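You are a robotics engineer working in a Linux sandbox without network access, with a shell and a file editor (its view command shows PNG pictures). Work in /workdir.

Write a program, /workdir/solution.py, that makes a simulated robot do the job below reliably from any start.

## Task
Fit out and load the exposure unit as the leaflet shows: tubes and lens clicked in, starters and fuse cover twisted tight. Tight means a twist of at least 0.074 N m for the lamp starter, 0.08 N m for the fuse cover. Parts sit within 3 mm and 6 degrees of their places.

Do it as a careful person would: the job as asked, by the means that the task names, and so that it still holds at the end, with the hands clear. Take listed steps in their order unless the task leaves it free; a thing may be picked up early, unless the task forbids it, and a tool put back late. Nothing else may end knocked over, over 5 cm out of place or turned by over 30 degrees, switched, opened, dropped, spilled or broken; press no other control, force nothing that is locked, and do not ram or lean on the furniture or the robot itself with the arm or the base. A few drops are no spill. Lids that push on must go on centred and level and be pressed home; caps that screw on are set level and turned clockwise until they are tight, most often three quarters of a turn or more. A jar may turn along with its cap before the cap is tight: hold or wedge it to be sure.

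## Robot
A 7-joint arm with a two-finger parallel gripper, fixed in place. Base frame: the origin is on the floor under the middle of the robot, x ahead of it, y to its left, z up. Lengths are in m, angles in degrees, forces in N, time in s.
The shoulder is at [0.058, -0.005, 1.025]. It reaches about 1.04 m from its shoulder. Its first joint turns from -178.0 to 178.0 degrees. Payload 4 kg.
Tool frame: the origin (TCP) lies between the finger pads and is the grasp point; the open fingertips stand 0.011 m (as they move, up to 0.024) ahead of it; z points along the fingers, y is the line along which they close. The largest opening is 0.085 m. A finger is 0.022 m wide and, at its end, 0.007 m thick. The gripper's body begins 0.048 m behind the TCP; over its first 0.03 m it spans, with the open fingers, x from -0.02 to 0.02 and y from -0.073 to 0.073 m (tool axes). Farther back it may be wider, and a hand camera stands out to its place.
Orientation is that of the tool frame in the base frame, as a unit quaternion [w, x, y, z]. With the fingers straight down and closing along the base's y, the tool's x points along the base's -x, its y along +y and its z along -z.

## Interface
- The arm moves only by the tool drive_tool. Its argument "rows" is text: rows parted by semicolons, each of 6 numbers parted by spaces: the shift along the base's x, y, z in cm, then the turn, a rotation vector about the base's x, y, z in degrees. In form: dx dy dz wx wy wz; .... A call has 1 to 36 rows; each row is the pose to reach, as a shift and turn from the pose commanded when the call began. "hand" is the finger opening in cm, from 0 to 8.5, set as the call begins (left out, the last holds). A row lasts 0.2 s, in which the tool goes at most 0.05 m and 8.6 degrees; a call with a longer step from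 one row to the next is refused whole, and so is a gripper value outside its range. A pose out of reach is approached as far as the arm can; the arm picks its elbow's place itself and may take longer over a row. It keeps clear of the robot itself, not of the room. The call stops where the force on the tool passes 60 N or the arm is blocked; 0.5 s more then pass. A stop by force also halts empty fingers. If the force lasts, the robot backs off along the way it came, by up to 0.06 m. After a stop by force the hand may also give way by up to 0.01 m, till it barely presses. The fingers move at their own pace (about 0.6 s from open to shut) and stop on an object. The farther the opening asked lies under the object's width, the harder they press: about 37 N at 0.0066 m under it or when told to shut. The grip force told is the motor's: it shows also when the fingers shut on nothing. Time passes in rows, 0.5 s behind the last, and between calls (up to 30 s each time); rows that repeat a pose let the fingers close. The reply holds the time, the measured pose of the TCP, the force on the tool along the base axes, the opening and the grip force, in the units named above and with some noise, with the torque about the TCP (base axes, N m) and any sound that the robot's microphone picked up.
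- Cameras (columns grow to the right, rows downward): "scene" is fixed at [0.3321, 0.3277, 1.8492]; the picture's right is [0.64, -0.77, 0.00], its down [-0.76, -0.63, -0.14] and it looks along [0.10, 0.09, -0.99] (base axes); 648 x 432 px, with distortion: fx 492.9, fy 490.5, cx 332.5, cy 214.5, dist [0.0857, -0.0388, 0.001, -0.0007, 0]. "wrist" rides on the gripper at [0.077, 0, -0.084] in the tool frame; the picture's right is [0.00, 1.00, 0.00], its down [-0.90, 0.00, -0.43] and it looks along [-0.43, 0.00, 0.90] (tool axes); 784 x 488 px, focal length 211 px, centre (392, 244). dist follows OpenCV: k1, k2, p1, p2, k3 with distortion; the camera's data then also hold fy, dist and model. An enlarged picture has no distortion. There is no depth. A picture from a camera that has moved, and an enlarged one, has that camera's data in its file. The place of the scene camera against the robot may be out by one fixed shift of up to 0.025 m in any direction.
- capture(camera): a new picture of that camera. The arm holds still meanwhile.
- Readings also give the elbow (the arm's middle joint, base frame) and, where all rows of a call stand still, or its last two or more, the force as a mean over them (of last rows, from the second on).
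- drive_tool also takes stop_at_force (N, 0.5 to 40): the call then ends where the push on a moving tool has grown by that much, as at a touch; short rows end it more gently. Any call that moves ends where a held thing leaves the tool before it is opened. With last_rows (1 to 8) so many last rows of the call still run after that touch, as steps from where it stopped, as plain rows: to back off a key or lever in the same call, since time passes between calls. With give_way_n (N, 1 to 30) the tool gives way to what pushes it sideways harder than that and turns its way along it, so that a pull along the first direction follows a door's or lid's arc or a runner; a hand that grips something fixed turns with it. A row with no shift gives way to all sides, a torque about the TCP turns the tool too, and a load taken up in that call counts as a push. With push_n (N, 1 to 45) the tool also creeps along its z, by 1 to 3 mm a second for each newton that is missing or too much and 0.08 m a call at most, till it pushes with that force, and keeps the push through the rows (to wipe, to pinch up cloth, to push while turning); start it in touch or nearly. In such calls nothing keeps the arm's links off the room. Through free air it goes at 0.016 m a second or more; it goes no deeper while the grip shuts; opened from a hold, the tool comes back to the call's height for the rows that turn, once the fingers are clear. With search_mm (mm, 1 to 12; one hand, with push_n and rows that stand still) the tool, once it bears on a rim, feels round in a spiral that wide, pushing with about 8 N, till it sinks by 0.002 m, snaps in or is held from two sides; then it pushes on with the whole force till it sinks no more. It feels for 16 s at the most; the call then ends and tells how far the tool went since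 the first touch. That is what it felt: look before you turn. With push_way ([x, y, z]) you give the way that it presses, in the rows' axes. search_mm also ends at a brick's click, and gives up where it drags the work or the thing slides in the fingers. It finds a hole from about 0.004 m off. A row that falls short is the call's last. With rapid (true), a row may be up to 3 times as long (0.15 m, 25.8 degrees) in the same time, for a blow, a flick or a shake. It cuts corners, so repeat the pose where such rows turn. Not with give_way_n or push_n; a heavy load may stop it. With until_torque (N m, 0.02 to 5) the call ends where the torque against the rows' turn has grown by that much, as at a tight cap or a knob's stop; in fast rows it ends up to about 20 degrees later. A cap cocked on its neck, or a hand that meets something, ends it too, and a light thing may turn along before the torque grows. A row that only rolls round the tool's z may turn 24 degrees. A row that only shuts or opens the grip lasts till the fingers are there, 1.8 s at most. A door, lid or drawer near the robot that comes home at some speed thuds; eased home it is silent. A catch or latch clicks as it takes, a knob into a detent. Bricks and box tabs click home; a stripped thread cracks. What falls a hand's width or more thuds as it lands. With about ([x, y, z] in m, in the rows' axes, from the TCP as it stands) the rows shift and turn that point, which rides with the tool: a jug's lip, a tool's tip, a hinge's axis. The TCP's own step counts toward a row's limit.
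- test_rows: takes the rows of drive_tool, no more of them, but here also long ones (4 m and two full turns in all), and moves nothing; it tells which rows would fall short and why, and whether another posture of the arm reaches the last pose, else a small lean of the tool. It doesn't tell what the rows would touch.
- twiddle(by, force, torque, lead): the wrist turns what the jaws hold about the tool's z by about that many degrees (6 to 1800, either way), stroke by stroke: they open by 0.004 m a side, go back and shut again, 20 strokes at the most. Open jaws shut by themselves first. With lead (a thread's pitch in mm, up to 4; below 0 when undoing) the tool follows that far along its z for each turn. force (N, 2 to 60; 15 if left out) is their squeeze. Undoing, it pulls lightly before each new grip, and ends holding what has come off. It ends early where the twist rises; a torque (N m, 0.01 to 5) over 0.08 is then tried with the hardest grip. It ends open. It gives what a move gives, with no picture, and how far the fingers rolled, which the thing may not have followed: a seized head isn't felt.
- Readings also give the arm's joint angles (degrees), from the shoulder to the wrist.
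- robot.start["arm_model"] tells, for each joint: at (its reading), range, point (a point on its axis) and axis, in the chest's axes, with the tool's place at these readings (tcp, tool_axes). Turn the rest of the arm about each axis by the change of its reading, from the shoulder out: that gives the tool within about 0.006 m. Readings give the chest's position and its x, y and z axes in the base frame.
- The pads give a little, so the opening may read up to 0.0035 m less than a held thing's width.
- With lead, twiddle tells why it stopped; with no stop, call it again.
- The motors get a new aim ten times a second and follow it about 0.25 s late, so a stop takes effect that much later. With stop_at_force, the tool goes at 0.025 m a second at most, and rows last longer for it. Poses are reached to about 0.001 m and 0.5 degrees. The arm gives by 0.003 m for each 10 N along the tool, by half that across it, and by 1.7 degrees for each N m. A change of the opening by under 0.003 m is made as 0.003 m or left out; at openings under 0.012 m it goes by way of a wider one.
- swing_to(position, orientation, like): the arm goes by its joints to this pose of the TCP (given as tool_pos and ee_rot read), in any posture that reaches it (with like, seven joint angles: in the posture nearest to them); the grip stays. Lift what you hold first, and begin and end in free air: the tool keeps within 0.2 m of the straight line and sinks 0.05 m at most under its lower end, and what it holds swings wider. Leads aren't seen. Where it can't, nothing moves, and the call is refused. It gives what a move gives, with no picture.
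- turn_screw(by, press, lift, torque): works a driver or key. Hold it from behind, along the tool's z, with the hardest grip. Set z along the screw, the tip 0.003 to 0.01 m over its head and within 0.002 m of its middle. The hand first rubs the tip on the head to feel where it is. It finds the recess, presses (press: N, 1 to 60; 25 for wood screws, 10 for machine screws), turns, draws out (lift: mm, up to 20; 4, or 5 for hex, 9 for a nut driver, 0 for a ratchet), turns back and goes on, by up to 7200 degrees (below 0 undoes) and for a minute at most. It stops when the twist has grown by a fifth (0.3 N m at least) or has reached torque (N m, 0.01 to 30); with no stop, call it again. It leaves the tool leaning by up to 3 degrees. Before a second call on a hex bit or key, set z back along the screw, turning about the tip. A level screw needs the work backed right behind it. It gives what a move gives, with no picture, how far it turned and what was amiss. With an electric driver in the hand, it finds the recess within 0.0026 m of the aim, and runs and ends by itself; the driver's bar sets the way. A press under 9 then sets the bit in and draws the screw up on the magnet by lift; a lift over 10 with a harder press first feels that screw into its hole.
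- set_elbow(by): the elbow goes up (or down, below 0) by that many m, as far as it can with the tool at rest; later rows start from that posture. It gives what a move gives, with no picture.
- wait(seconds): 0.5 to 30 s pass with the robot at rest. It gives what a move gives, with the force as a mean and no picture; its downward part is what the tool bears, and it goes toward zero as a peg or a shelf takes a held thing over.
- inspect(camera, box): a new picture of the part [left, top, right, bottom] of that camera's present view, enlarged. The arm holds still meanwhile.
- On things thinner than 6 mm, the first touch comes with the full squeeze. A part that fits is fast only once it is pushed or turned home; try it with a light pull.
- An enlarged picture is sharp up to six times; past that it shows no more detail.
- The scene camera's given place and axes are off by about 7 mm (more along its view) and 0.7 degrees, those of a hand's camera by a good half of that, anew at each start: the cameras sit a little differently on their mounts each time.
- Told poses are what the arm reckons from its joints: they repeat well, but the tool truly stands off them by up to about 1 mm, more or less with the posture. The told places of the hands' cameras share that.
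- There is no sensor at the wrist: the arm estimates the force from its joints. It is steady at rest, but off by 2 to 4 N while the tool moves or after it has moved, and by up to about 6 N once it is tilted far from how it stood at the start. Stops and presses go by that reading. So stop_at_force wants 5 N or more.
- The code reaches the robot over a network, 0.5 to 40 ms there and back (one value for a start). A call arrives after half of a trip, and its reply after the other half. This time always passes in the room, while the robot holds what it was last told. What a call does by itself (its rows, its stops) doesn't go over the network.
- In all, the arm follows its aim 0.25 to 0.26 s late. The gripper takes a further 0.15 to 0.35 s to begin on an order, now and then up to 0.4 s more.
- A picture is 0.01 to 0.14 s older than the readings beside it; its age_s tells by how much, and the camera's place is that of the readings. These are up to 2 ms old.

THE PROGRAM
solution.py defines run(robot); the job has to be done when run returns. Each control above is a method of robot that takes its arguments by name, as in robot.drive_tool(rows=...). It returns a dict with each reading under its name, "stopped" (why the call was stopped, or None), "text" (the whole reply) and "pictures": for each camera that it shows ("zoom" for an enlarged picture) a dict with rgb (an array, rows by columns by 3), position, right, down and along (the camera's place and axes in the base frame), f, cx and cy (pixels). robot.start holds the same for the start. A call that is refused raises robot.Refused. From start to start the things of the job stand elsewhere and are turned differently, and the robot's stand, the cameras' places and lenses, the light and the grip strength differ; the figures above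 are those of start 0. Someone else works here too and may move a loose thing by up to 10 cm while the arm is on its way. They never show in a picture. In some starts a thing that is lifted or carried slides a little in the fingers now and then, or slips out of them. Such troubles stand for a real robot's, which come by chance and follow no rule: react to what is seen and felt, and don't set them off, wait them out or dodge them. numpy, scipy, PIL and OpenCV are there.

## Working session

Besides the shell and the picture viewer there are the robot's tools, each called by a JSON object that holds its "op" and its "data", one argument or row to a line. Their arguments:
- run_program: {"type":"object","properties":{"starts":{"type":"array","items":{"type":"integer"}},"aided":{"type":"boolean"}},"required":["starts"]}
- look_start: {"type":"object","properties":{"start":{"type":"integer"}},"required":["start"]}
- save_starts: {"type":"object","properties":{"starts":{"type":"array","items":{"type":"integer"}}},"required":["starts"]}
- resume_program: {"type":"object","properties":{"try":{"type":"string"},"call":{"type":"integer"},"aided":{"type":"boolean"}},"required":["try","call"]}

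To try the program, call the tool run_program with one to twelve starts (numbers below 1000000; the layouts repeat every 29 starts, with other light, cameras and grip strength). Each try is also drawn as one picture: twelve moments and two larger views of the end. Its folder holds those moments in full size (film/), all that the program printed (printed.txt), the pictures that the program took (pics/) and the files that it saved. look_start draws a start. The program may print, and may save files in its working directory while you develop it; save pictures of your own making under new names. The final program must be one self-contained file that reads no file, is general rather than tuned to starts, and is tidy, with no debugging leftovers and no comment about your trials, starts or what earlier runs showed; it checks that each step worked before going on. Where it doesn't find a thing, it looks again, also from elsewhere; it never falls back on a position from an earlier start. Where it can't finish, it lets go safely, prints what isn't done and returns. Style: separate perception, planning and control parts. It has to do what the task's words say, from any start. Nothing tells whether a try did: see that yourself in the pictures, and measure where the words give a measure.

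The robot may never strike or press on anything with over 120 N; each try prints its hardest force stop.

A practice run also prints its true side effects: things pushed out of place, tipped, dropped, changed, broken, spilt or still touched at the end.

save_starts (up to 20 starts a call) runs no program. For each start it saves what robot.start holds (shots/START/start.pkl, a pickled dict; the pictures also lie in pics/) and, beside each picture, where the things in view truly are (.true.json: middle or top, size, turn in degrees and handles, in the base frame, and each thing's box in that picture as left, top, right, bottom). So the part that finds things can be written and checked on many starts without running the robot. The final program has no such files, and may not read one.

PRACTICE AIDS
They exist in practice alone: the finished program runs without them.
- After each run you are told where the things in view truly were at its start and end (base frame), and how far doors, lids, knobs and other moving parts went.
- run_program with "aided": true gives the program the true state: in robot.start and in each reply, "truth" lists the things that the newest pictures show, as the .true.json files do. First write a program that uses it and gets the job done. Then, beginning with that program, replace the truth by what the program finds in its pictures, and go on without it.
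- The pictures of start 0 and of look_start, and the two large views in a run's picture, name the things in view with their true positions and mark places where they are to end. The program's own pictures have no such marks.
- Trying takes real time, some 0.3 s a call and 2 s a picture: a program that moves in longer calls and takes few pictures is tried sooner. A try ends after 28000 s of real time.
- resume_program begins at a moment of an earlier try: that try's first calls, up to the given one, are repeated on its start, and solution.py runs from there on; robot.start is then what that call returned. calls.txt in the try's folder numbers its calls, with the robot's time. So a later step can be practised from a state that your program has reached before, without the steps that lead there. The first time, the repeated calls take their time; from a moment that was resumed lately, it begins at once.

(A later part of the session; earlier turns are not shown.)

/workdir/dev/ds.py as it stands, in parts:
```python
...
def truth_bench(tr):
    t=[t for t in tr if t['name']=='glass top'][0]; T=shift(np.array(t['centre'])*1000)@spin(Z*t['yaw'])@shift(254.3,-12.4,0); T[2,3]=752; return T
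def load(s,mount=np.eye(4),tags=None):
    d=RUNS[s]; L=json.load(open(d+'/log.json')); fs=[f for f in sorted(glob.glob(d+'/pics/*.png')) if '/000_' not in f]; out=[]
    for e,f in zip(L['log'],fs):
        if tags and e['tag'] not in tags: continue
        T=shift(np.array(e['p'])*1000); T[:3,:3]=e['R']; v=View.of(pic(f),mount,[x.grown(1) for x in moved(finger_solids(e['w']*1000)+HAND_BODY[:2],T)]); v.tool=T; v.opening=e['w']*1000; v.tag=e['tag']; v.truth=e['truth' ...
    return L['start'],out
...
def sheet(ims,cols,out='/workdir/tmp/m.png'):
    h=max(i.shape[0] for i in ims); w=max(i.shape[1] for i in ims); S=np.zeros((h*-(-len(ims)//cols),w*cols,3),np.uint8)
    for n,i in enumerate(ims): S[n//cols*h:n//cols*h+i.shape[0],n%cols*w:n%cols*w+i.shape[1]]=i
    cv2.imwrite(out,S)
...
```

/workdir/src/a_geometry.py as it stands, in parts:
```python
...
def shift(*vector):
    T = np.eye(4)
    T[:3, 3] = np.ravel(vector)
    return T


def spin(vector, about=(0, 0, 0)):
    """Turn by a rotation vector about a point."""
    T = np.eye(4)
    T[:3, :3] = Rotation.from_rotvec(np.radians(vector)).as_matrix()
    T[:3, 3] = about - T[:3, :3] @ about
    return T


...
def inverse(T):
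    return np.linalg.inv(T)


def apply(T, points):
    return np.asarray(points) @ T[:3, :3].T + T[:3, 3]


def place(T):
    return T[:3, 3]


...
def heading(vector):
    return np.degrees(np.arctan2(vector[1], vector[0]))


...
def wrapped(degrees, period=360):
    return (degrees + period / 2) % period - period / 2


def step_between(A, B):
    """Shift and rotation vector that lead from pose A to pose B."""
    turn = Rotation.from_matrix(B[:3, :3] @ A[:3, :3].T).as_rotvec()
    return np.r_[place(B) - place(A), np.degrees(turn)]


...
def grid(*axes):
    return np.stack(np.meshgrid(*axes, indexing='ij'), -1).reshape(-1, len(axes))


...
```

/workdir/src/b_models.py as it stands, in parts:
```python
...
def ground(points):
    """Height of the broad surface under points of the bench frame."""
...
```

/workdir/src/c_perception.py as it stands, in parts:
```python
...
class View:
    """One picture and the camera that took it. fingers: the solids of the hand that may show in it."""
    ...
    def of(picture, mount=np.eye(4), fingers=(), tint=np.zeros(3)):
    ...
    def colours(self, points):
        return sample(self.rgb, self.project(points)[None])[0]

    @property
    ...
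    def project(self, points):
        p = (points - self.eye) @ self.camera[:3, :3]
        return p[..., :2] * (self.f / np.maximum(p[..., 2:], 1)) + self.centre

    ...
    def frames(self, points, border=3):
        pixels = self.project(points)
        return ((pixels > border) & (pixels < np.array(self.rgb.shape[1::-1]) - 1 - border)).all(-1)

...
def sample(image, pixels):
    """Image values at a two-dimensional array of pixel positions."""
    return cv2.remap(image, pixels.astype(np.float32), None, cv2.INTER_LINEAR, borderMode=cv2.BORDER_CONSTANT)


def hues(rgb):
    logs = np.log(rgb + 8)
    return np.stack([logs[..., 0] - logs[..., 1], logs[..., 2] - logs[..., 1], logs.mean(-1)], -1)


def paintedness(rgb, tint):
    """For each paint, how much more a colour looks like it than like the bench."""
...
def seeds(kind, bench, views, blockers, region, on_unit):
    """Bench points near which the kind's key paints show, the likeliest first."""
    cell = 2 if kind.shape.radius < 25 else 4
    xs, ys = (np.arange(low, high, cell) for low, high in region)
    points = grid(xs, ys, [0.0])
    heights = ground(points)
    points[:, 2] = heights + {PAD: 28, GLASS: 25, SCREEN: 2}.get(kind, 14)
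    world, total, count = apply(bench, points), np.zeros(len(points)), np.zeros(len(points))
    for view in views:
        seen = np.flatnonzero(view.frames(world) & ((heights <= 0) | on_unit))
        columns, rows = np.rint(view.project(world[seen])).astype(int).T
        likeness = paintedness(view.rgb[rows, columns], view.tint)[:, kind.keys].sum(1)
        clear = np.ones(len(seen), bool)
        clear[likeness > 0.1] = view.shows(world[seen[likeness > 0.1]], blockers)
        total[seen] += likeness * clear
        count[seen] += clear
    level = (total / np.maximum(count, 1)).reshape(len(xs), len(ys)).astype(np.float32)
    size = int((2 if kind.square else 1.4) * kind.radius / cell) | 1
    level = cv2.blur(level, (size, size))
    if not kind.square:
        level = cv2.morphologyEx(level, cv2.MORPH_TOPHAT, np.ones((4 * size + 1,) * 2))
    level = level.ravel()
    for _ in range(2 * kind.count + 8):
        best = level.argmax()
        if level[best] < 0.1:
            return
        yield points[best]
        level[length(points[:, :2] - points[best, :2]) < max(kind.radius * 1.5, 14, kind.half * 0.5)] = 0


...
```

```bash
cd /workdir; cat dev/ds.py dev/lib1.py dev/p6.py dev/t1.py dev/t8.py tmp/mont.py; cat runs/012_start8/printed.txt | head -80
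```

```text
"""offline dataset access"""
import json,glob,os,sys,time,pickle
import numpy as np, cv2
_src=''.join(open(f).read() for f in sorted(glob.glob('/workdir/src/*.py')))
open('/tmp/sol_%d.py'%os.getuid(),'w').write(_src)
exec(compile(_src,'/tmp/sol_%d.py'%os.getuid(),'exec'))
np.set_printoptions(precision=2,suppress=True,linewidth=170)
RUNS={int(d.split('start')[1]):d for d in sorted(glob.glob('/workdir/runs/01[012]_start*'))}
def pic(f):
    j=json.load(open(f[:-4]+'.json')); j['rgb']=cv2.imread(f)[...,::-1]; return j
def truth_bench(tr):
    t=[t for t in tr if t['name']=='glass top'][0]; T=shift(np.array(t['centre'])*1000)@spin(Z*t['yaw'])@shift(254.3,-12.4,0); T[2,3]=752; return T
def load(s,mount=np.eye(4),tags=None):
    d=RUNS[s]; L=json.load(open(d+'/log.json')); fs=[f for f in sorted(glob.glob(d+'/pics/*.png')) if '/000_' not in f]; out=[]
    for e,f in zip(L['log'],fs):
        if tags and e['tag'] not in tags: continue
        T=shift(np.array(e['p'])*1000); T[:3,:3]=e['R']; v=View.of(pic(f),mount,[x.grown(1) for x in moved(finger_solids(e['w']*1000)+HAND_BODY[:2],T)]); v.tool=T; v.opening=e['w']*1000; v.tag=e['tag']; v.truth=e['truth']; v.P=e['P'] and np.array(e['P'])*1000; v.name=f.split('runs/')[1]; out.append(v)
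    return L['start'],out
def draw(view,items,k=1.0,gamma=0.7,crop=None,blockers=(),label=''):
    im=(255*(view.rgb/255.)**gamma).astype(np.uint8)[...,::-1]; o=np.zeros(2)
    if crop is not None:
        P,r=crop; c=view.project(P); h=float(r*view.scale(P)); k=k/(2*h); o=c-h; n=int(round(2*h*k))
        im=cv2.warpAffine(im,np.array([[k,0,-o[0]*k],[0,k,-o[1]*k]]),(n,n),flags=cv2.INTER_CUBIC)
    else: im=cv2.warpAffine(im,np.array([[k,0,0],[0,k,0.]]),(int(im.shape[1]*k),int(im.shape[0]*k)),flags=cv2.INTER_CUBIC)
    for n,(shape,pose) in enumerate(items):
        P,_=shape.outline(pose,view.eye); P=P[view.shows(P,blockers)]
        for q in (view.project(P)-o)*k: cv2.circle(im,(int(q[0]*16),int(q[1]*16)),10,[(0,255,255),(255,0,255),(255,255,0),(0,128,255)][n%4],-1,cv2.LINE_AA,4)
    cv2.putText(im,label,(3,14),0,0.5,(0,0,255),1,cv2.LINE_AA)
    return im
def sheet(ims,cols,out='/workdir/tmp/m.png'):
    h=max(i.shape[0] for i in ims); w=max(i.shape[1] for i in ims); S=np.zeros((h*-(-len(ims)//cols),w*cols,3),np.uint8)
    for n,i in enumerate(ims): S[n//cols*h:n//cols*h+i.shape[0],n%cols*w:n%cols*w+i.shape[1]]=i
    cv2.imwrite(out,S)
def cal(s): return pickle.load(open('/workdir/tmp/cal.pkl','rb'))[s]
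def fitdims(make,dims,cases,spread=(3,3,3,3,3,3),reaches=(2,1,0.5,0.5),prior=3.):
    """cases: [pose,views,blockers]; fits shared dims and each pose"""
    keys=list(dims); x=np.array([dims[k] for k in keys],float); x0=x.copy(); n=len(keys)
    class Fixed(Shape):
        def __init__(s,sh): s.__dict__=dict(sh.__dict__)
    for reach in reaches:
        sh=make(**dict(zip(keys,x))); D=[]
        for k in range(n):
            for h in (1e-3,-1e-3):
                e=make(**dict(zip(keys,x+np.eye(n)[k]*h))).edges
                if e.shape==sh.edges.shape: D.append((e[:,:3]-sh.edges[:,:3])/h); break
            else: raise Exception(keys[k])
        from scipy.spatial import cKDTree
        tree=cKDTree(sh.edges[:,:3]); probes=[];Js=[]
        for c,case in enumerate(cases):
            pose,views,bl=case
            for v in views:
                p=Probe(v,sh,pose,reach,bl)
                if not p.count: continue
                idx=tree.query(apply(inverse(pose),p.points))[1]; J=np.zeros((p.count,n+6*len(cases)))
                for k in range(n): J[:,k]=((D[k][idx]@pose[:3,:3].T)*p.slope).sum(1)
                J[:,n+6*c:n+6*c+6]=p.motion(place(pose)); probes.append(p); Js.append(J)
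        sp=np.r_[np.full(n,prior),np.tile(spread,len(cases))]; st=solve(probes,Js,np.diag(1/sp),np.r_[x0-x,np.zeros(6*len(cases))]/sp); x=x+st[:n]
        for c,case in enumerate(cases): case[0]=stepped(case[0],st[n+6*c:n+6*c+6])
    r={k:round(float(a),2) for k,a in zip(keys,x)}; sh=make(**r); print(r,'support',np.array([support(sh,c[0],c[1],c[2])[0] for c in cases]))
    return sh
def tpose(t):
    """truth -> pose with z along the part's axis"""
    T=shift(np.array(t['centre'])*1000)@spin(Z*t['yaw'])
    if t['name']=='lamp tube': return T@spin(Y*90)
    return T@spin(X*t['tilt'])
KN={'lamp tube':TUBE,'lamp starter':STARTER,'cartridge fuse':FUSE,'pilot lens':LENS,'fuse cover':COVER,'glass top':GLASS,'coated screen':SCREEN,'pressure pad':PAD,'ring weight':RING}
def gt(s): return pickle.load(open('/workdir/tmp/gt.pkl','rb'))[s]

def DEBUG(*a): pass
import numpy as np, cv2, json, time
from scipy.spatial.transform import Rotation as Rot
def rz(a): return Rot.from_euler('z',a,degrees=True).as_matrix()
def rv(v): return Rot.from_rotvec(np.radians(v)).as_matrix()
def ry(a): return rv([0,a,0])
DOWN=np.diag([-1.,1.,-1.]); Z=np.array([0,0,1.])
def quat2R(q): return Rot.from_quat([q[1],q[2],q[3],q[0]]).as_matrix()
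def tool(head,tilt=0): return rz(head)@rv([0,-tilt,0])@DOWN
def tip(w): return .011+np.sqrt(.0575**2-(.037-(.085-w)/2)**2)-.044
S=np.array([0.06,0,1.025]); L1,L2,L3=0.4208,0.3143,0.3095
def ik(p,R):
    d=p-R[:,2]*L3-S; D=np.linalg.norm(d); n=d/D
    if D>L1+L2-0.002: return None
    a=(L1*L1-L2*L2+D*D)/(2*D); h=np.sqrt(L1*L1-a*a); up=Z-n*n[2]; up/=np.linalg.norm(up); sd=np.cross(up,n); best=None
    for ps in np.radians(np.arange(-80,81,10)):
        e=a*n+h*(up*np.cos(ps)+sd*np.sin(ps)); q1=np.degrees(np.arctan2(e[1],e[0])); q2=np.degrees(np.arccos(e[2]/L1))
        A=rz(q1)@ry(q2); f=A.T@(d-e)/L2; q3=-np.degrees(np.arctan2(f[1],f[0])); q4=np.degrees(np.arccos(f[2]))
        A=A@rz(-q3)@ry(q4); g=A.T@R[:,2]; q5=-np.degrees(np.arctan2(g[1],g[0])); q6=np.degrees(np.arccos(g[2]))
        A=A@rz(-q5)@ry(q6); x=A.T@R[:,0]; q7=(-np.degrees(np.arctan2(x[1],x[0]))+360)%360-180
        q=np.array([q1,q2,q3,q4,q5,q6,q7]); c=ps*ps+(np.maximum(abs(q)-np.array([175,126,175,145,175,117,175])+20,0)**2).sum()/200
        if best is None or c<best[0]: best=(c,q)
    return best[1]
class Arm:
    def __init__(s,robot):
        s.r=robot; s.take(robot.start); s.truth=robot.start.get('truth')
    def take(s,r):
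        s.last=r
        if 'tool_pos' in r:
            s.p=np.array(r['tool_pos']); s.R=quat2R(r['ee_rot']); s.F=np.array(r['wrist_force']); s.T=np.array(r['wrist_torque']); s.w=r['gripper_width']; s.q=np.array(r['joint angles'])
        extra=[l for l in r['text'].split('\n') if l.split(':')[0] not in ('t','tool_pos','ee_rot','wrist_force','wrist_torque','gripper_width','gripper_force','joint angles','elbow','chest position','chest axes','joints allow a turn about the tool\'s z of','mean force','stops so far')]
        if extra: print('   >>',extra)
        return r
    def drive(s,rows,**k):
        return s.take(s.r.drive_tool(rows='; '.join(' '.join('%.3f'%x for x in q) for q in rows),**k))
    def rel(s,d,w=(0,0,0),step=0.04,astep=8.,hold=0,**k):
        d=np.array(d,float); w=np.array(w,float)
        n=int(min(36-hold,max(1,np.ceil(np.linalg.norm(d)/step),np.ceil(np.linalg.norm(w)/astep))))
        rows=[np.r_[d*100,w]*(i+1)/n for i in range(n)]
        return s.drive(rows+[rows[-1]]*hold,**k)
    def go(s,p,R=None,**k):
        R=s.R if R is None else R
        return s.rel(np.array(p)-s.p,np.degrees(Rot.from_matrix(R@s.R.T).as_rotvec()),**k)
    def fine(s,p,R):
        for i in range(3):
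            s.go(p,R); e=np.linalg.norm(s.p-p); a=np.degrees(Rot.from_matrix(R@s.R.T).magnitude())
            if e<3e-4 and a<0.2: break
        print('   fine',i,round(e*1e3,2),round(a,2))
    def swing(s,p,R):
        q=ik(np.array(p),R); x=Rot.from_matrix(R).as_quat(); t=s.last.get('t')
        s.take(s.r.swing_to(position=[float(a) for a in p],orientation=[float(x[3]),float(x[0]),float(x[1]),float(x[2])],like=[float(a) for a in q]))
        pass
    def grip(s,cm,**k): return s.drive([np.zeros(6)],hand=cm,**k)
    def state(s,tag=''):
        print(tag,'t',s.last.get('t'),'p',s.p.round(4),'F',s.F,'T',s.T,'w',s.w,'g',s.last.get('gripper_force'))
    def proj(s,P):
        C=s.p+s.R@[0.077,0,-0.084]; d=s.R.T@(np.array(P)-C)
        z=d@[-0.431,0,0.9023]
        return 392+211.2*d[1]/z,244+211.2*(d@[-0.9023,0,-0.431])/z
    def zoom(s,P,k=6):
        u,v=s.proj(P); w,h=784/k,488/k
        l=min(max(u-w/2,0),784-w); t=min(max(v-h/2,0),488-h)
        r=s.r.inspect(camera='wrist',box=[l,t,l+w,t+h]); s.truth=r.get('truth'); return r
    def near(s,name,P,k=3):
        s.zoom(P,k); l=things(s.truth,name); t=min(l,key=lambda t:np.linalg.norm(np.array(t['centre'])-P)) if l else None
        print('   truth',t and (t['centre'],t['yaw'],t['tilt'])); return t
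robot_keys=['stopped', 'text', 't', 'tool_pos', 'ee_rot', 'wrist_force', 'wrist_torque', 'gripper_width', 'gripper_force', 'joint angles', 'elbow', 'chest position', 'chest axes', 'truth', 'pictures',"joints allow a turn about the tool's z of"]
def things(tr,name): return [t for t in tr if t['name']==name]
def aim(head,tilt,roll=0):
    return rz(head)@rv([0,-tilt,0])@np.diag([1.,-1,-1])@rz(roll)
def run(robot):
    A=Arm(robot); tr=A.truth; log=[]; n=[0]
    class Cnt:
        def __getattr__(s,k):
            def f(**a): n[0]+=1; return getattr(robot,k)(**a)
            return f
    A.r=Cnt()
    def rec(tag,r,P=None): log.append(dict(tag=tag,n=n[0],p=A.p.tolist(),R=A.R.tolist(),w=A.w,q=A.q.tolist(),truth=r.get('truth'),P=None if P is None else list(P)))
    t=things(tr,'glass top')[0]; B=rz(t['yaw']); y0=t['yaw']; O=np.r_[(np.array(t['centre'])+B@[0.2543,-0.0124,0])[:2],0]
    W=lambda u,v,z: O+B@[u,v,z]
    def view(tag,P,head,tilt,roll,dist,k):
        while True:
            R=aim(head,tilt,roll); p=P-R[:,2]*dist-R@[0.077,0,-0.084]
            if ik(p,R) is not None and np.linalg.norm(p-R[:,2]*L3-S)<0.72: break
            tilt+=4
            if tilt>70: return
        try: A.swing(p,R)
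        except robot.Refused as e: print('refused',tag,e); return
        rec(tag,A.zoom(P,k),P)
    hd=lambda P: np.degrees(np.arctan2(P[1],P[0]-0.06))
    h=hd(A.p); A.swing(S+rz(h)@[0.38,0,0.08],aim(h,25)); rec('look',A.r.capture(camera='wrist'))
    P=W(0.055,0,0.8); h=hd(P)
    for dh,tl,ro in [(0,12,-110),(0,12,0),(0,12,110),(60,32,60),(0,40,0),(-60,32,-60)]:
        view('unit',P,h+dh,tl,ro,0.27,2.2)
    for u in (-0.33,-0.08,0.17,0.45):
        view('survey',W(u,-0.075,0.752),y0+90,20,0,0.38,2)
    for name in ('coated screen','pressure pad','lamp starter','lamp tube','cartridge fuse','pilot lens','fuse cover','ring weight','glass top'):
        for t in things(tr,name):
            c=np.array(t['centre']); s=max(t['size'])
            if name=='lamp tube' and t['centre'][2]==0.764 and t is not things(tr,name)[0]: continue
            view(name,c,hd(c),25,0,0.23+0.3*s,6 if s<0.04 else 5 if s<0.06 else 3 if s<0.14 else 2.4)
            if name=='pressure pad': pass
    A.swing(W(-0.2,-0.15,0.90),aim(y0+90,10)); rec('fingers',A.zoom(A.p+A.R[:,2]*0.003,3)); A.grip(2.2); rec('fingers',A.zoom(A.p+A.R[:,2]*0.01,6))
    json.dump(dict(start=tr,log=log),open('log.json','w'))
from ds import *
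C={}
for s in sorted(RUNS):
    tr,vs=load(s,tags=['unit']); B0=truth_bench(tr); t=time.process_time()
    S=[locate_unit(B0@shift(3,-3,2),v,12) for v in vs]
    B,M=calibrate(B0@shift(3,-3,2),vs,S); C[s]=(B,M); s0=np.array([support(UNIT,b,[v])[0] for v,b in zip(vs,S)])
    for v in vs: v.camera=v.camera@M
    print(s,len(vs),step_between(B0,B)[[0,1,2,5]],step_between(np.eye(4),M),s0,np.array([support(UNIT,B,[v])[0] for v in vs]),round(time.process_time()-t,2))
pickle.dump(C,open('/workdir/tmp/cal.pkl','wb'))
sheet([draw(v,[(UNIT,B)],1.2) for v in vs[:4]],2)
import ds
from ds import *
if os.environ.get('V'): ds.DEBUG=lambda k,seed,fits: print('    ',k.name,seed,np.array([f[0] for f in fits]))
ims=[]
for s in map(int,sys.argv[1:]) if sys.argv[1:] else sorted(RUNS):
    B,M=cal(s); tr,vs=load(s,M,tags=['unit','survey']); tint=tint_of([v for v in vs if v.tag=='unit'],B); sv=[v for v in vs if v.tag=='survey']
    for v in vs: v.tint=tint
    things=[]; fx=moved(UNIT.solids+BOARD.solids[:2],B); out=[]; t0=time.process_time()
    for k in KINDS:
        t=time.process_time(); f=detect(k,k.count,B,sv,fx,things,((-540,640),(-262,135))); things+=f; G=[T for n,T,q in gt(s) if n==k.name]
        o=[]
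        for th in f:
            T=min(G,key=lambda T:length(place(T)-place(th.pose))); a=angle(T[:3,2],th.pose[:3,2]); a=min(a,180-a) if k in REVERSIBLE else a; e=length(place(T)-place(th.pose))
            o.append('%.2f'%th.score+('(%.0fmm %.0fd)'%(e,a) if e>2 or a>6 else ''))
            if e>2 or a>6 or th.score<0.6: ims.append(draw(best_views(sv,place(th.pose),fx)[0],[(k.shape,th.pose),(k.shape,T)],310,0.8,(place(th.pose),k.shape.radius*1.5),label='%d %s'%(s,o[-1])))
        out.append(k.name.split()[-1][:5]+' '+' '.join(o)+' MISSING'*(k.count-len(f)))
    print(s,len(sv),'%.0fs'%(time.process_time()-t0),' | '.join(out),flush=True)
if ims: sheet(ims[:30],6)
import sys,cv2,glob,numpy as np
# mont.py out cols width files...
out,cols,w=sys.argv[1],int(sys.argv[2]),int(sys.argv[3]); f=sys.argv[4:]
ims=[]
for x in f:
    i=cv2.imread(x); h=int(w*i.shape[0]/i.shape[1]); i=cv2.resize(i,(w,h),interpolation=cv2.INTER_AREA if w<i.shape[1] else cv2.INTER_CUBIC)
    cv2.putText(i,x.split('/')[-1][:-4],(3,14),0,0.5,(0,255,255),1); ims.append(i)
H=max(i.shape[0] for i in ims)
ims=[np.pad(i,((0,H-i.shape[0]),(0,0),(0,0))) for i in ims]
while len(ims)%cols: ims.append(ims[0]*0)
cv2.imwrite(out,np.vstack([np.hstack(ims[i:i+cols]) for i in range(0,len(ims),cols)]))
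swing [ 0.3 -0.3  0.1] [0.22 0.13 0.33] [11.9 28.2  1.  77.7 -0.7 74.3 -0.5]
(0, 0, -10) 0 moved [ -0.5   0.3 -10.1] [-0.2  0.   0. ] [ 0.21  0.25 -0.24] [-0.6 -0.4  0. ]
(0, 0, -10) 0 moved [  0.   -0.1 -10.5] [-0.2 -0.1 -0.5] [ 0.21  0.25 -0.24] [0.1 0.2 0.6]
(0, 0, -10) 3 moved [ 0.1  0.3 -9.3] [-0.1  0.2  0.2] [ 0.22  0.13 -0.24] [ 0.1 -0.2  1.1]
(0, 0, 0) 3 moved [0. 0. 0.] [-0.1  0.2  0.2] [ 0.22  0.13 -0.24] [ 0.3 -0.1  1.1]
(0.3, 0, 0) 0 moved [0. 0. 0.] [-0.4  0.2  0.2] [ 0.22  0.13 -0.24] [ 0.2 -0.1  1. ]
(0.3, 0, 0) 0 moved [ 0.9 -0.2  0.1] [0.2 0.  0.3] [ 0.22  0.13 -0.24] [-0.2 -0.8  0.3]
(0.3, 0, 0) 0 moved [ 0.   0.  -0.1] [-0.1  0.   0.2] [ 0.22  0.13 -0.24] [-0.1 -0.8  0.6]
(0.3, 0, 0) 0 moved [0.  0.  0.1] [-0.4  0.   0.3] [ 0.22  0.13 -0.24] [-0.3 -0.8  0.3]
(-0.3, 0, 0) 0 moved [0. 0. 0.] [-0.1  0.   0.3] [ 0.22  0.13 -0.24] [-0.1 -0.7  0.5]
(-0.3, 0, 0) 0 moved [0. 0. 0.] [0.2 0.  0.3] [ 0.22  0.13 -0.24] [-0.3 -0.7  0.4]
(-0.3, 0, 0) 0 moved [-0.9  0.  -0.3] [-0.4  0.   0. ] [ 0.22  0.13 -0.24] [ 0.4 -0.8 -0.1]
(-0.3, 0, 0) 0 moved [ 0.4 -0.1 -0.1] [ 0.3 -0.1 -0.1] [ 0.22  0.13 -0.24] [ 0.2 -0.9 -0.2]
(0, 0.5, 0) 0 moved [ 0.   0.  -0.1] [ 0.3 -0.6 -0.2] [ 0.22  0.13 -0.24] [ 0.2 -0.7 -0.2]
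(0, 0.5, 0) 0 moved [0.4 1.1 0.3] [0.7 0.  0.1] [ 0.22  0.13 -0.24] [ 0.7 -1.3 -0.3]
(0, -0.5, 0) 0 moved [-0.1 -0.1 -0.1] [0.6 0.4 0. ] [ 0.21  0.25 -0.24] [ 0.8 -1.3 -0.3]
(0, -0.5, 0) 0 moved [-0.4 -1.  -0.2] [ 0.2 -0.1 -0.2] [ 0.22  0.13 -0.24] [ 0.8 -1.1  0.1]
(0, 0, -2) 0 moved [ 0.2  0.  -1.8] [ 0.4 -0.1  0. ] [ 0.21  0.25 -0.24] [ 0.3 -0.9  0.9]
(0, 0, -2) 0 moved [-0.1  0.1 -2.1] [ 0.3  0.  -0.1] [ 0.21  0.25 -0.24] [ 0.  -0.9  1.4]
(0, 0, -2) 0 moved [ 0.1  0.  -2.4] [ 0.4  0.  -0.5] [ 0.21  0.25 -0.24] [ 0.4 -1.3  0.9]
(0, 0, 20) 0 moved [-0.5 -0.3 20.8] [-0.1 -0.3  0.3] [ 0.22  0.13 -0.24] [ 0.7 -0.1 -2.3]
(20, 0, 0) 0 moved [20.7  0.3 -0.3] [0.6 0.  0. ] [ 0.21  0.25 -0.24] [-1.3  0.2 -0.5]
(0, 0, -10) 0 moved [ -0.3   0.  -10.5] [ 0.3  0.  -0.5] [ 0.21  0.25 -0.24] [0.3 0.8 0. ]
(-20, 20, 0) 0 moved [-20.3  20.2   0.9] [0.  0.2 0.4] [ 0.1   0.12 -0.13] [ 1.2 -0.9 -0.5]
(0, 0, -10) 0 moved [ -0.2  -0.1 -10.5] [-0.2  0.1 -0.1] [ 0.21  0.25 -0.24] [ 1.8 -1.   2. ]
(0, 0, -10) 0 moved [  0.2  -0.1 -10.4] [ 0.  -0.  -0.5] [ 0.21  0.25 -0.24] [ 0.5 -0.6  2.2]
wait [0.2 0.1 0. ] [ 0.22  0.13 -0.24]
swing [ 0.1 -0.6 -0.5] [-0.21  0.15  0.17] [ 6.4 43.1  0.  52.1 -2.6 50.1  4.9]
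(0, 0, -10) 0 moved [ 0.5  0.5 -9.5] [ 0.6 -0.1  0. ] [-0.14  0.16  0.31] [-0.4 -1.1  1.5]
(0, 0, -10) 0 moved [-0.7 -0.1 -9.7] [-0.1 -0.2  0.3] [-0.24  0.04  0.27] [-0.4  0.4  1.7]
(0, 0, -10) 3 moved [ -0.1  -0.1 -10.3] [-0.2 -0.3  0. ] [-0.25  0.15  0.28] [ 0.7 -0.3  1.6]
(0, 0, 0) 3 moved [ 0.  -0.1  0. ] [-0.2 -0.4  0. ] [-0.25  0.15  0.28] [ 0.7 -0.2  1.6]
(0.3, 0, 0) 0 moved [0. 0. 0.] [-0.5 -0.4  0. ] [-0.25  0.15  0.28] [ 0.6 -0.2  1.6]
(0.3, 0, 0) 0 moved [1.2 0.9 0.6] [0.4 0.5 0.6] [-0.25  0.15  0.28] [ 0.1 -0.3  0.9]
(0.3, 0, 0) 0 moved [-0.1 -0.1 -0.4] [0.  0.4 0.2] [-0.25  0.15  0.28] [ 0.  -0.1  0.9]
(0.3, 0, 0) 0 moved [0.  0.  0.2] [-0.3  0.4  0.4] [-0.25  0.15  0.28] [-0.2 -0.4  1.1]
(-0.3, 0, 0) 0 moved [ 0.   0.  -0.1] [0.  0.4 0.3] [-0.25  0.15  0.28] [ 0.  -0.4  1.1]
(-0.3, 0, 0) 0 moved [0. 0. 0.] [0.3 0.4 0.3] [-0.25  0.15  0.28] [ 0.  -0.2  1. ]
(-0.3, 0, 0) 0 moved [-0.7  0.  -0.6] [-0.1  0.4 -0.3] [-0.25  0.15  0.28] [ 0.6 -0.6  1.3]
(-0.3, 0, 0) 0 moved [-0.1  0.   0.5] [0.1 0.4 0.2] [-0.13  0.05  0.31] [ 0.5 -0.7  1.3]
(0, 0.5, 0) 0 moved [ 0.   0.  -0.2] [ 0.1 -0.1  0. ] [-0.14  0.16  0.31] [ 0.5 -0.7  1.2]
(0, 0.5, 0) 0 moved [0. 0. 0.] [ 0.1 -0.6  0. ] [-0.14  0.16  0.31] [ 0.8 -0.7  1.1]
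(0, -0.5, 0) 0 moved [0. 0. 0.] [ 0.1 -0.1  0. ] [-0.14  0.16  0.31] [ 0.6 -0.7  1.3]
(0, -0.5, 0) 0 moved [0. 0. 0.] [0.1 0.4 0. ] [-0.14  0.16  0.31] [ 0.6 -0.6  1.4]
(0, 0, -2) 0 moved [ 0.   0.1 -2.5] [ 0.1  0.5 -0.5] [-0.14  0.16  0.31] [1.  0.1 0.9]
(0, 0, -2) 0 moved [-0.1 -0.3 -1.1] [0.  0.2 0.4] [-0.14  0.16  0.31] [0.6 0.1 0.6]
(0, 0, -2) 0 moved [ 0.2  0.1 -3.2] [ 0.2  0.3 -0.8] [-0.14  0.16  0.31] [1.1 0.1 1.1]
(0, 0, 20) 0 moved [-0.6 -0.2 20.9] [-0.4  0.1  0.1] [-0.14  0.16  0.31] [ 0.1 -1.  -1.5]
(20, 0, 0) 0 moved [20.2 -0.5 -0.6] [-0.2 -0.4 -0.5] [-0.14  0.16  0.31] [-1.3 -1.1 -0.4]
(0, 0, -10) 0 moved [ 0.1  0.  -9.6] [-0.1 -0.4 -0.1] [-0.14  0.16  0.31] [-1.2 -1.3  1.3]
(-20, 20, 0) 0 moved [-20.   20.6   0.8] [-0.1  0.2  0.7] [-0.24  0.04  0.27] [ 0.6 -0.4 -0.1]
(0, 0, -10) 0 moved [  0.6  -0.2 -10.8] [ 0.5 -0.  -0.1] [-0.14  0.16  0.31] [ 0.6 -1.2  2.2]
(0, 0, -10) 0 moved [-0.2  0.  -9.7] [ 0.3 -0.   0.2] [-0.13  0.05  0.31] [-1.1 -0.7  1.8]
wait [ 0.2 -0.1  0.2] [-0.25  0.15  0.28]
go [ 0.6  0.1 -0.1] [-0.16  0.21  0.02] [ 44.5  28.1  -3.3  81.4  -3.6  51.4 -45.4] [ 47.  28.   0.  82.  -6.  51. -44.] [0.205, 0.1352, 1.396]
go [0.2 0.7 0.5] [ 0.14 -0.38  0.16] [ 10.5  37.7  24.1  77.4  24.3  44.6 -28.2] [ -3.  37.  -0.  76.  44.  51. -41.] [0.316, 0.0411, 1.356]
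go [ 0.5 -0.9 -1.3] [-0.11  0.04 -0.02] [  7.2  -1.2   7.4 123.1   0.3  33.1   0. ] [ -95.    7. -102.  123.   17.   35.  -17.] [0.053, -0.0061, 1.445]
go [ 0.2 -0.3  0.4] [-0.05 -0.25 -0.04] [  -3.3   34.8   19.8   89.9  -51.2   92.3 -122.4] [ -16.   34.    0.   89.  -44.   85. -129.] [0.301, -0.0199, 1.369]
go [-0.8 -0.3 -0.1] [-0.23  0.    0.11] [  8.9  34.9  -3.   66.3   2.   78.9 -11.7] [ 10.  35.   0.  66.  -0.  79. -10.] [0.2991, 0.0319, 1.3698]
   >> ['out of reach, approached as far as the arm can: row 1']
elbow [-0.5 -0.4 -0.1] [-0.23  0.11 -0.11] [  8.9  35.   -2.9  66.2   1.9  79.  -11.8] [0.2991, 0.0319, 1.3698] 79.8
{'stopped': None, 'text': 'would fall short: row 3 (row 3: joint 7 at its end (1 is at the shoulder); short by 0.292 m and 0.0 degrees; no clear posture reaches the last pose from here)', 'would fall short': 'row 3 (row 3: joint 7 at its end (1 is at the shoulder); short by 0.292 m and 0.0 degrees; no clear posture reaches the last pose from here)', 'pictures': {}}
```

View /workdir/start0/pics/000_scene.png

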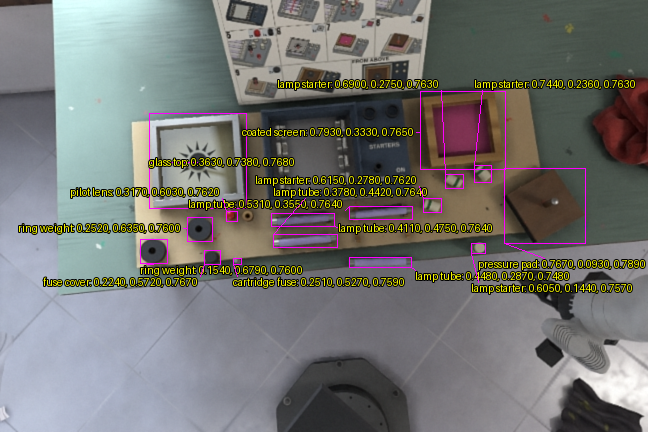

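View /workdir/start0/pics/000_wrist.png

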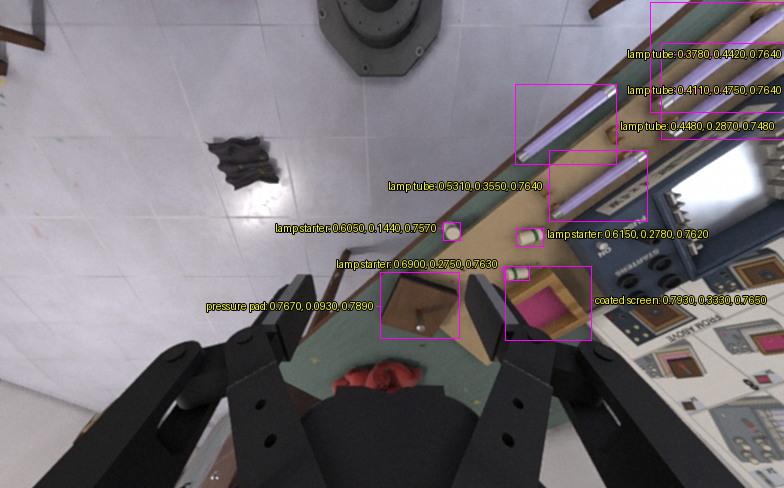

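```bash
cd /workdir; sed -i "s/runs\/01\[012\]_start/runs\/01[01]_start/" dev/ds.py; ls shots/0 shots/0/pics; cat > dev/u1.py <<'E'
from ds import *
ims=[]
for s in range(30):
    st=pickle.load(open(f'/workdir/shots/{s}/start.pkl','rb'))
    p=st['pictures']['scene']; im=cv2.resize(p['rgb'][...,::-1],(324,216),interpolation=cv2.INTER_AREA); cv2.putText(im,str(s),(3,14),0,0.5,(0,0,255),1); ims.append(im)
sheet(ims,5)
print(st.keys(), p.keys())
E
cd dev; python u1.py
```

```text
shots/0:
pics
start.pkl

shots/0/pics:
000_scene.json
000_scene.png
000_scene.true.json
000_wrist.json
000_wrist.png
000_wrist.true.json
dict_keys(['stopped', 'text', 't', 'tool_pos', 'ee_rot', 'wrist_force', 'wrist_torque', 'gripper_width', 'gripper_force', 'joint angles', 'elbow', 'chest position', 'chest axes', 'pictures', 'arm_model']) dict_keys(['position', 'right', 'down', 'along', 'f', 'cx', 'cy', 'fy', 'dist', 'model', 'age_s', 'rgb'])
```

View /workdir/tmp/m.png

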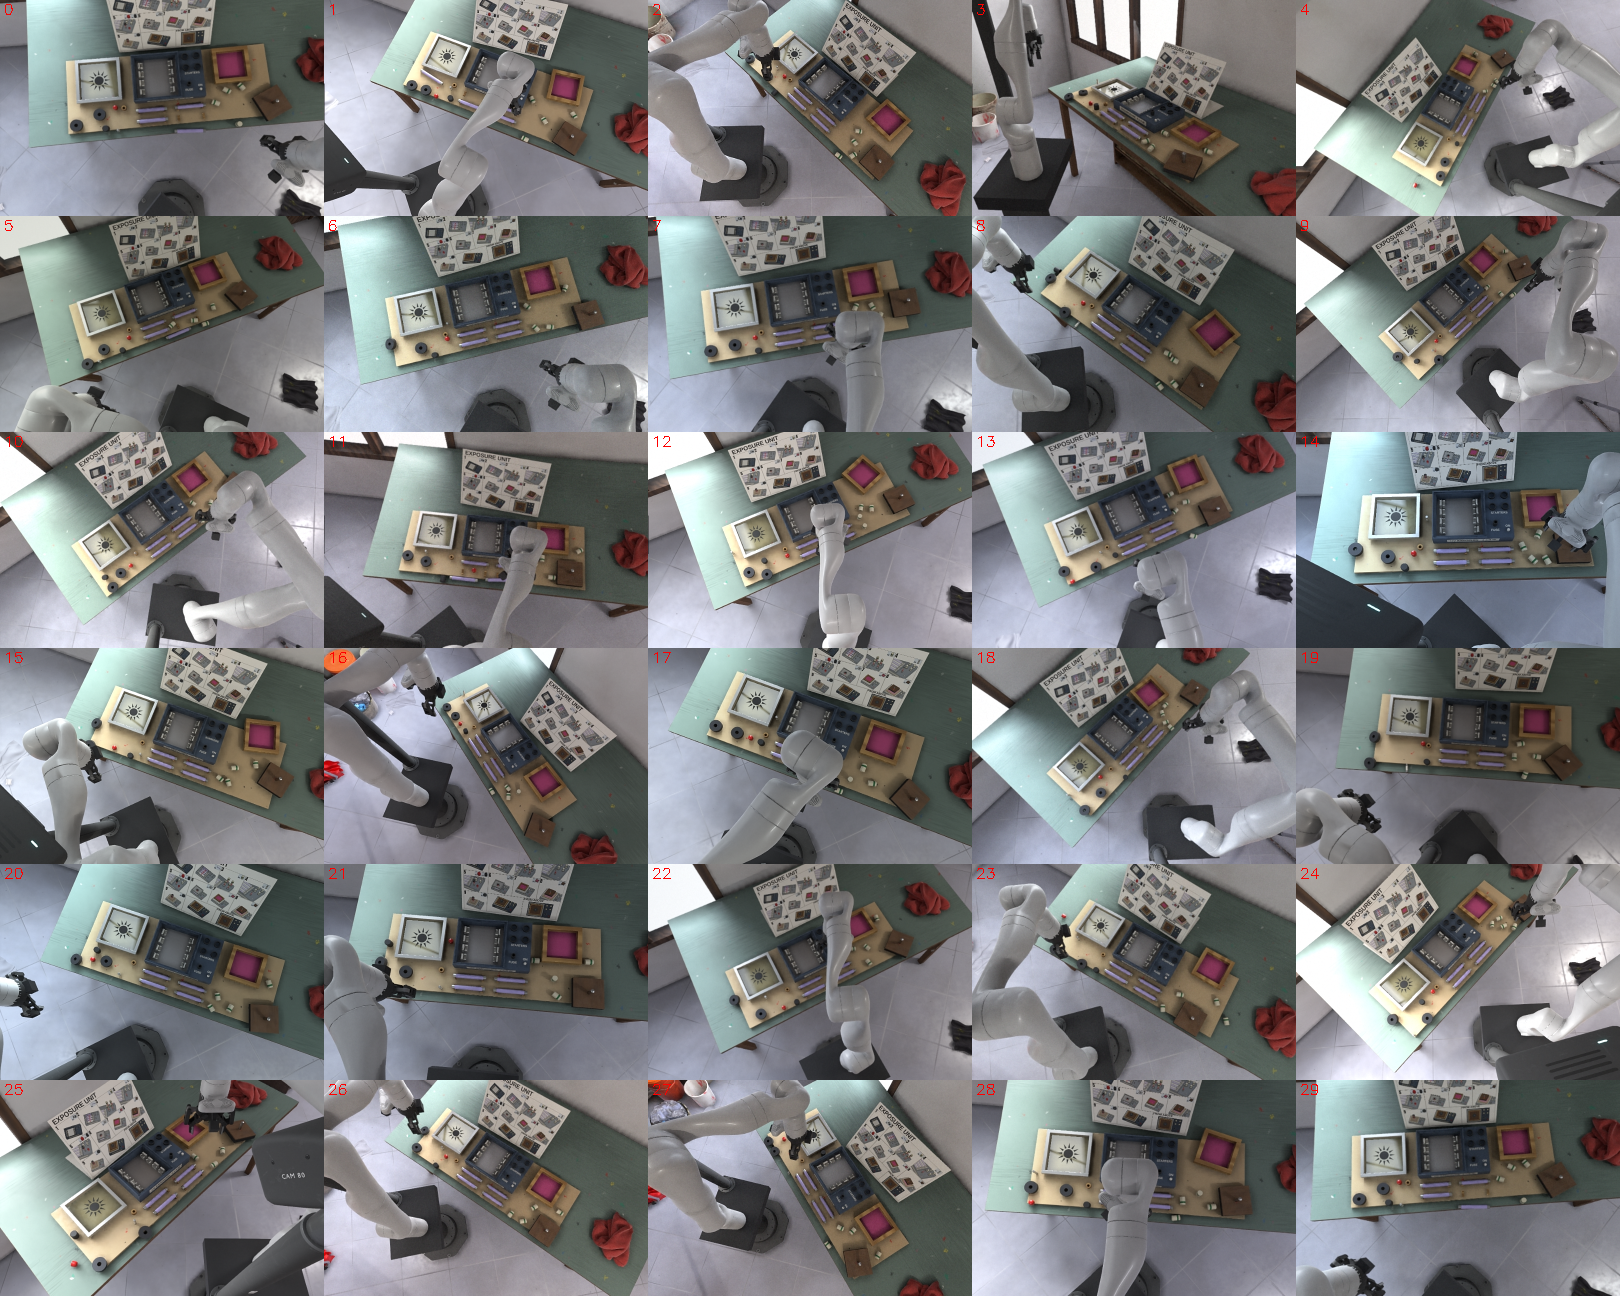

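```bash
cd /workdir; cat >> src/c_perception.py <<'E'


def bench_candidates(views, centre, span, heights, headings, cell):
    """Bench poses round a point at which the blue case lies on the yellow board, the likeliest first."""
    half = int(530 / cell)
    pattern = grid(*[np.arange(-half, half + 1) * cell] * 2, [0.0])
    axis = np.arange(-int(span / cell) - half, int(span / cell) + half + 1) * cell
    ranked = []
    for height in heights:
        layers = []
        for level in (PANEL, 0):
            points = grid(centre[0] + axis, centre[1] + axis, [height + level])
            total, count = np.zeros(len(points)), np.zeros(len(points))
            for view in views:
                seen = view.frames(points)
                red, blue, _ = (hues(view.colours(points[seen])) - np.median(hues(view.rgb[::8, ::8]), (0, 1))).T
                total[seen] += np.clip(blue - red, -0.25, 0.25)
                count[seen] += 1
            layers.append((total / np.maximum(count, 1)).reshape(len(axis), -1).astype(np.float32))
        for turn in headings:
            surface = ground(apply(spin(-Z * turn), pattern)).reshape(2 * half + 1, -1)
            case, board = (np.float32(surface == level) for level in (PANEL, 0))
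            score = (cv2.matchTemplate(layers[0], case / case.sum(), cv2.TM_CCORR)
                     - cv2.matchTemplate(layers[1], board / board.sum(), cv2.TM_CCORR))
            at = axis[half + np.array(np.unravel_index(score.argmax(), score.shape))]
            ranked.append((score.max(), shift(*(centre[:2] + at), height) @ spin(Z * turn)))
    return [pose for _, pose in sorted(ranked, key=lambda entry: -entry[0]) if apply(inverse(pose), 0 * Z)[1] < 0]
E
python - <<'E'
import re
p='/workdir/src/c_perception.py'; s=open(p).read()
s=s.replace("""        return sample(self.rgb, self.project(points)[None])[0]
""","""        columns, rows = np.clip(np.rint(self.project(points)), 0, np.array(self.rgb.shape[1::-1]) - 1).astype(int).T
        return self.rgb[rows, columns]
""")
s=s.replace("""        columns, rows = np.rint(view.project(world[seen])).astype(int).T
        likeness = paintedness(view.rgb[rows, columns], view.tint)[:, kind.keys].sum(1)
""","""        likeness = paintedness(view.colours(world[seen]), view.tint)[:, kind.keys].sum(1)
""")
open(p,'w').write(s)
E
cat > dev/u2.py <<'E'
from ds import *
for s in range(40):
    st=pickle.load(open(f'/workdir/shots/{s}/start.pkl','rb')); tr=json.load(open(f'/workdir/shots/{s}/pics/000_scene.true.json'))
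    tr=tr if isinstance(tr,list) else tr['things']
    try: B0=truth_bench(tr)
    except IndexError: print(s,'no glass'); continue
    t=time.process_time()
    c=bench_candidates([View.of(st['pictures']['scene'])],np.zeros(3),1000,[750],np.arange(0,360,4),10)
    y0=heading(B0[:3,0])
    print(s,step_between(B0,c[0])[[0,1,5]],round(time.process_time()-t,1),place(B0),round(y0),[(t['name'][:7],round(wrapped(t['yaw']-y0))) for t in tr if t['name'] in('coated screen','pressure pad')])
E
cd dev; export OMP_NUM_THREADS=1 OPENBLAS_NUM_THREADS=1; python u2.py
```

```text
0 [-14.05  -9.41   1.  ] 0.3 [534.05 549.41 752.  ] -45 [('coated ', 0), ('pressur', -156)]
1 [20.95 15.59  1.  ] 0.2 [499.05 514.41 752.  ] -45 [('coated ', 97), ('pressur', -103)]
2 [-9.05  6.59  1.  ] 0.2 [499.05 443.41 752.  ] -45 [('coated ', 85), ('pressur', 89)]
3 [15.95  0.59  1.  ] 0.2 [464.05 479.41 752.  ] -45 [('coated ', 0), ('pressur', -158)]
4 [-9.05  6.59  1.  ] 0.2 [499.05 443.41 752.  ] -45 [('coated ', 0), ('pressur', -116)]
5 [10.95 15.59  1.  ] 0.2 [499.05 514.41 752.  ] -45 [('coated ', 0), ('pressur', -162)]
6 [ 5.95 -9.41  1.  ] 0.2 [534.05 479.41 752.  ] -45 [('coated ', 0), ('pressur', -177)]
7 [-14.05  11.59   1.  ] 0.3 [464.05 408.41 752.  ] -45 [('coated ', 0), ('pressur', 89)]
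8 [1.95 7.59 1.  ] 0.3 [428.05 372.41 752.  ] -45 [('coated ', 164), ('pressur', -179)]
9 [3.4 9.3 2. ] 0.3 [566.6 -89.3 752. ] -90 [('coated ', 0), ('pressur', -22)]
10 [10.95 -2.41  1.  ] 0.3 [499.05 302.41 752.  ] -45 [('coated ', 0), ('pressur', -74)]
11 [ -9.05 -12.41   1.  ] 0.3 [499.05 372.41 752.  ] -45 [('coated ', 0), ('pressur', 0)]
12 [ -8.41 -15.95  -1.  ] 0.3 [ 408.41 -534.05  752.  ] -135 [('coated ', -70), ('pressur', 1)]
13 [-5.05 -8.41  1.  ] 0.2 [605.05 408.41 752.  ] -45 [('coated ', -93), ('pressur', 179)]
14 [-3.05  1.59  1.  ] 0.2 [393.05 408.41 752.  ] -45 [('coated ', 0), ('pressur', 0)]
15 [11.95  6.59  1.  ] 0.2 [428.05 443.41 752.  ] -45 [('coated ', 13), ('pressur', -105)]
16 [ 1.95 -3.41  1.  ] 0.2 [428.05 443.41 752.  ] -45 [('coated ', 0), ('pressur', -147)]
17 [  3.4 -10.7   2. ] 0.2 [716.6  60.7 752. ] -90 [('coated ', 0), ('pressur', -25)]
18 [9.95 7.59 1.  ] 0.2 [570.05 372.41 752.  ] -45 [('coated ', -97), ('pressur', 7)]
19 [11.95  5.59  1.  ] 0.2 [428.05 514.41 752.  ] -45 [('coated ', 0), ('pressur', -49)]
20 [-9.05  6.59  1.  ] 0.2 [499.05 443.41 752.  ] -45 [('coated ', 0), ('pressur', 105)]
21 [ -6.6 -10.7   2. ] 0.2 [666.6  60.7 752. ] -90 [('coated ', 0), ('pressur', 90)]
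22 [-16.6 -20.7   2. ] 0.3 [616.6 -39.3 752. ] -90 [('coated ', 0), ('pressur', -52)]
23 [11.95  6.59  1.  ] 0.2 [428.05 443.41 752.  ] -45 [('coated ', -91), ('pressur', 88)]
24 [5.95 1.59 1.  ] 0.2 [464.05 408.41 752.  ] -45 [('coated ', 0), ('pressur', 82)]
25 [-4.05 10.59  1.  ] 0.2 [464.05 479.41 752.  ] -45 [('coated ', 0), ('pressur', -23)]
26 [-19.05   7.59   1.  ] 0.2 [499.05 302.41 752.  ] -45 [('coated ', 0), ('pressur', -91)]
27 [-9.05 -2.41  1.  ] 0.3 [499.05 372.41 752.  ] -45 [('coated ', 0), ('pressur', -23)]
28 [5.95 0.59 1.  ] 0.2 [464.05 479.41 752.  ] -45 [('coated ', 164), ('pressur', 8)]
29 [5.95 0.59 1.  ] 0.2 [534.05 549.41 752.  ] -45 [('coated ', 0), ('pressur', -156)]
30 [10.95  5.59  1.  ] 0.2 [499.05 514.41 752.  ] -45 [('coated ', 97), ('pressur', -103)]
31 [ 0.95 -3.41  1.  ] 0.3 [499.05 443.41 752.  ] -45 [('coated ', 85), ('pressur', 89)]
32 [ -4.05 -19.41   1.  ] 0.3 [464.05 479.41 752.  ] -45 [('coated ', 0), ('pressur', -158)]
33 [-29.05  -3.41   1.  ] 0.3 [499.05 443.41 752.  ] -45 [('coated ', 0), ('pressur', -116)]
34 [-19.05   5.59   1.  ] 0.3 [499.05 514.41 752.  ] -45 [('coated ', 0), ('pressur', -162)]
35 [-4.05  0.59  1.  ] 0.3 [534.05 479.41 752.  ] -45 [('coated ', 0), ('pressur', -177)]
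36 [ 5.95 -8.41  1.  ] 0.2 [464.05 408.41 752.  ] -45 [('coated ', 0), ('pressur', 89)]
37 [ 1.95 -2.41  1.  ] 0.2 [428.05 372.41 752.  ] -45 [('coated ', 164), ('pressur', -179)]
38 [13.4  9.3  2. ] 0.2 [566.6 -89.3 752. ] -90 [('coated ', 0), ('pressur', -22)]
39 [-9.05 -2.41  1.  ] 0.2 [499.05 302.41 752.  ] -45 [('coated ', 0), ('pressur', -74)]
```

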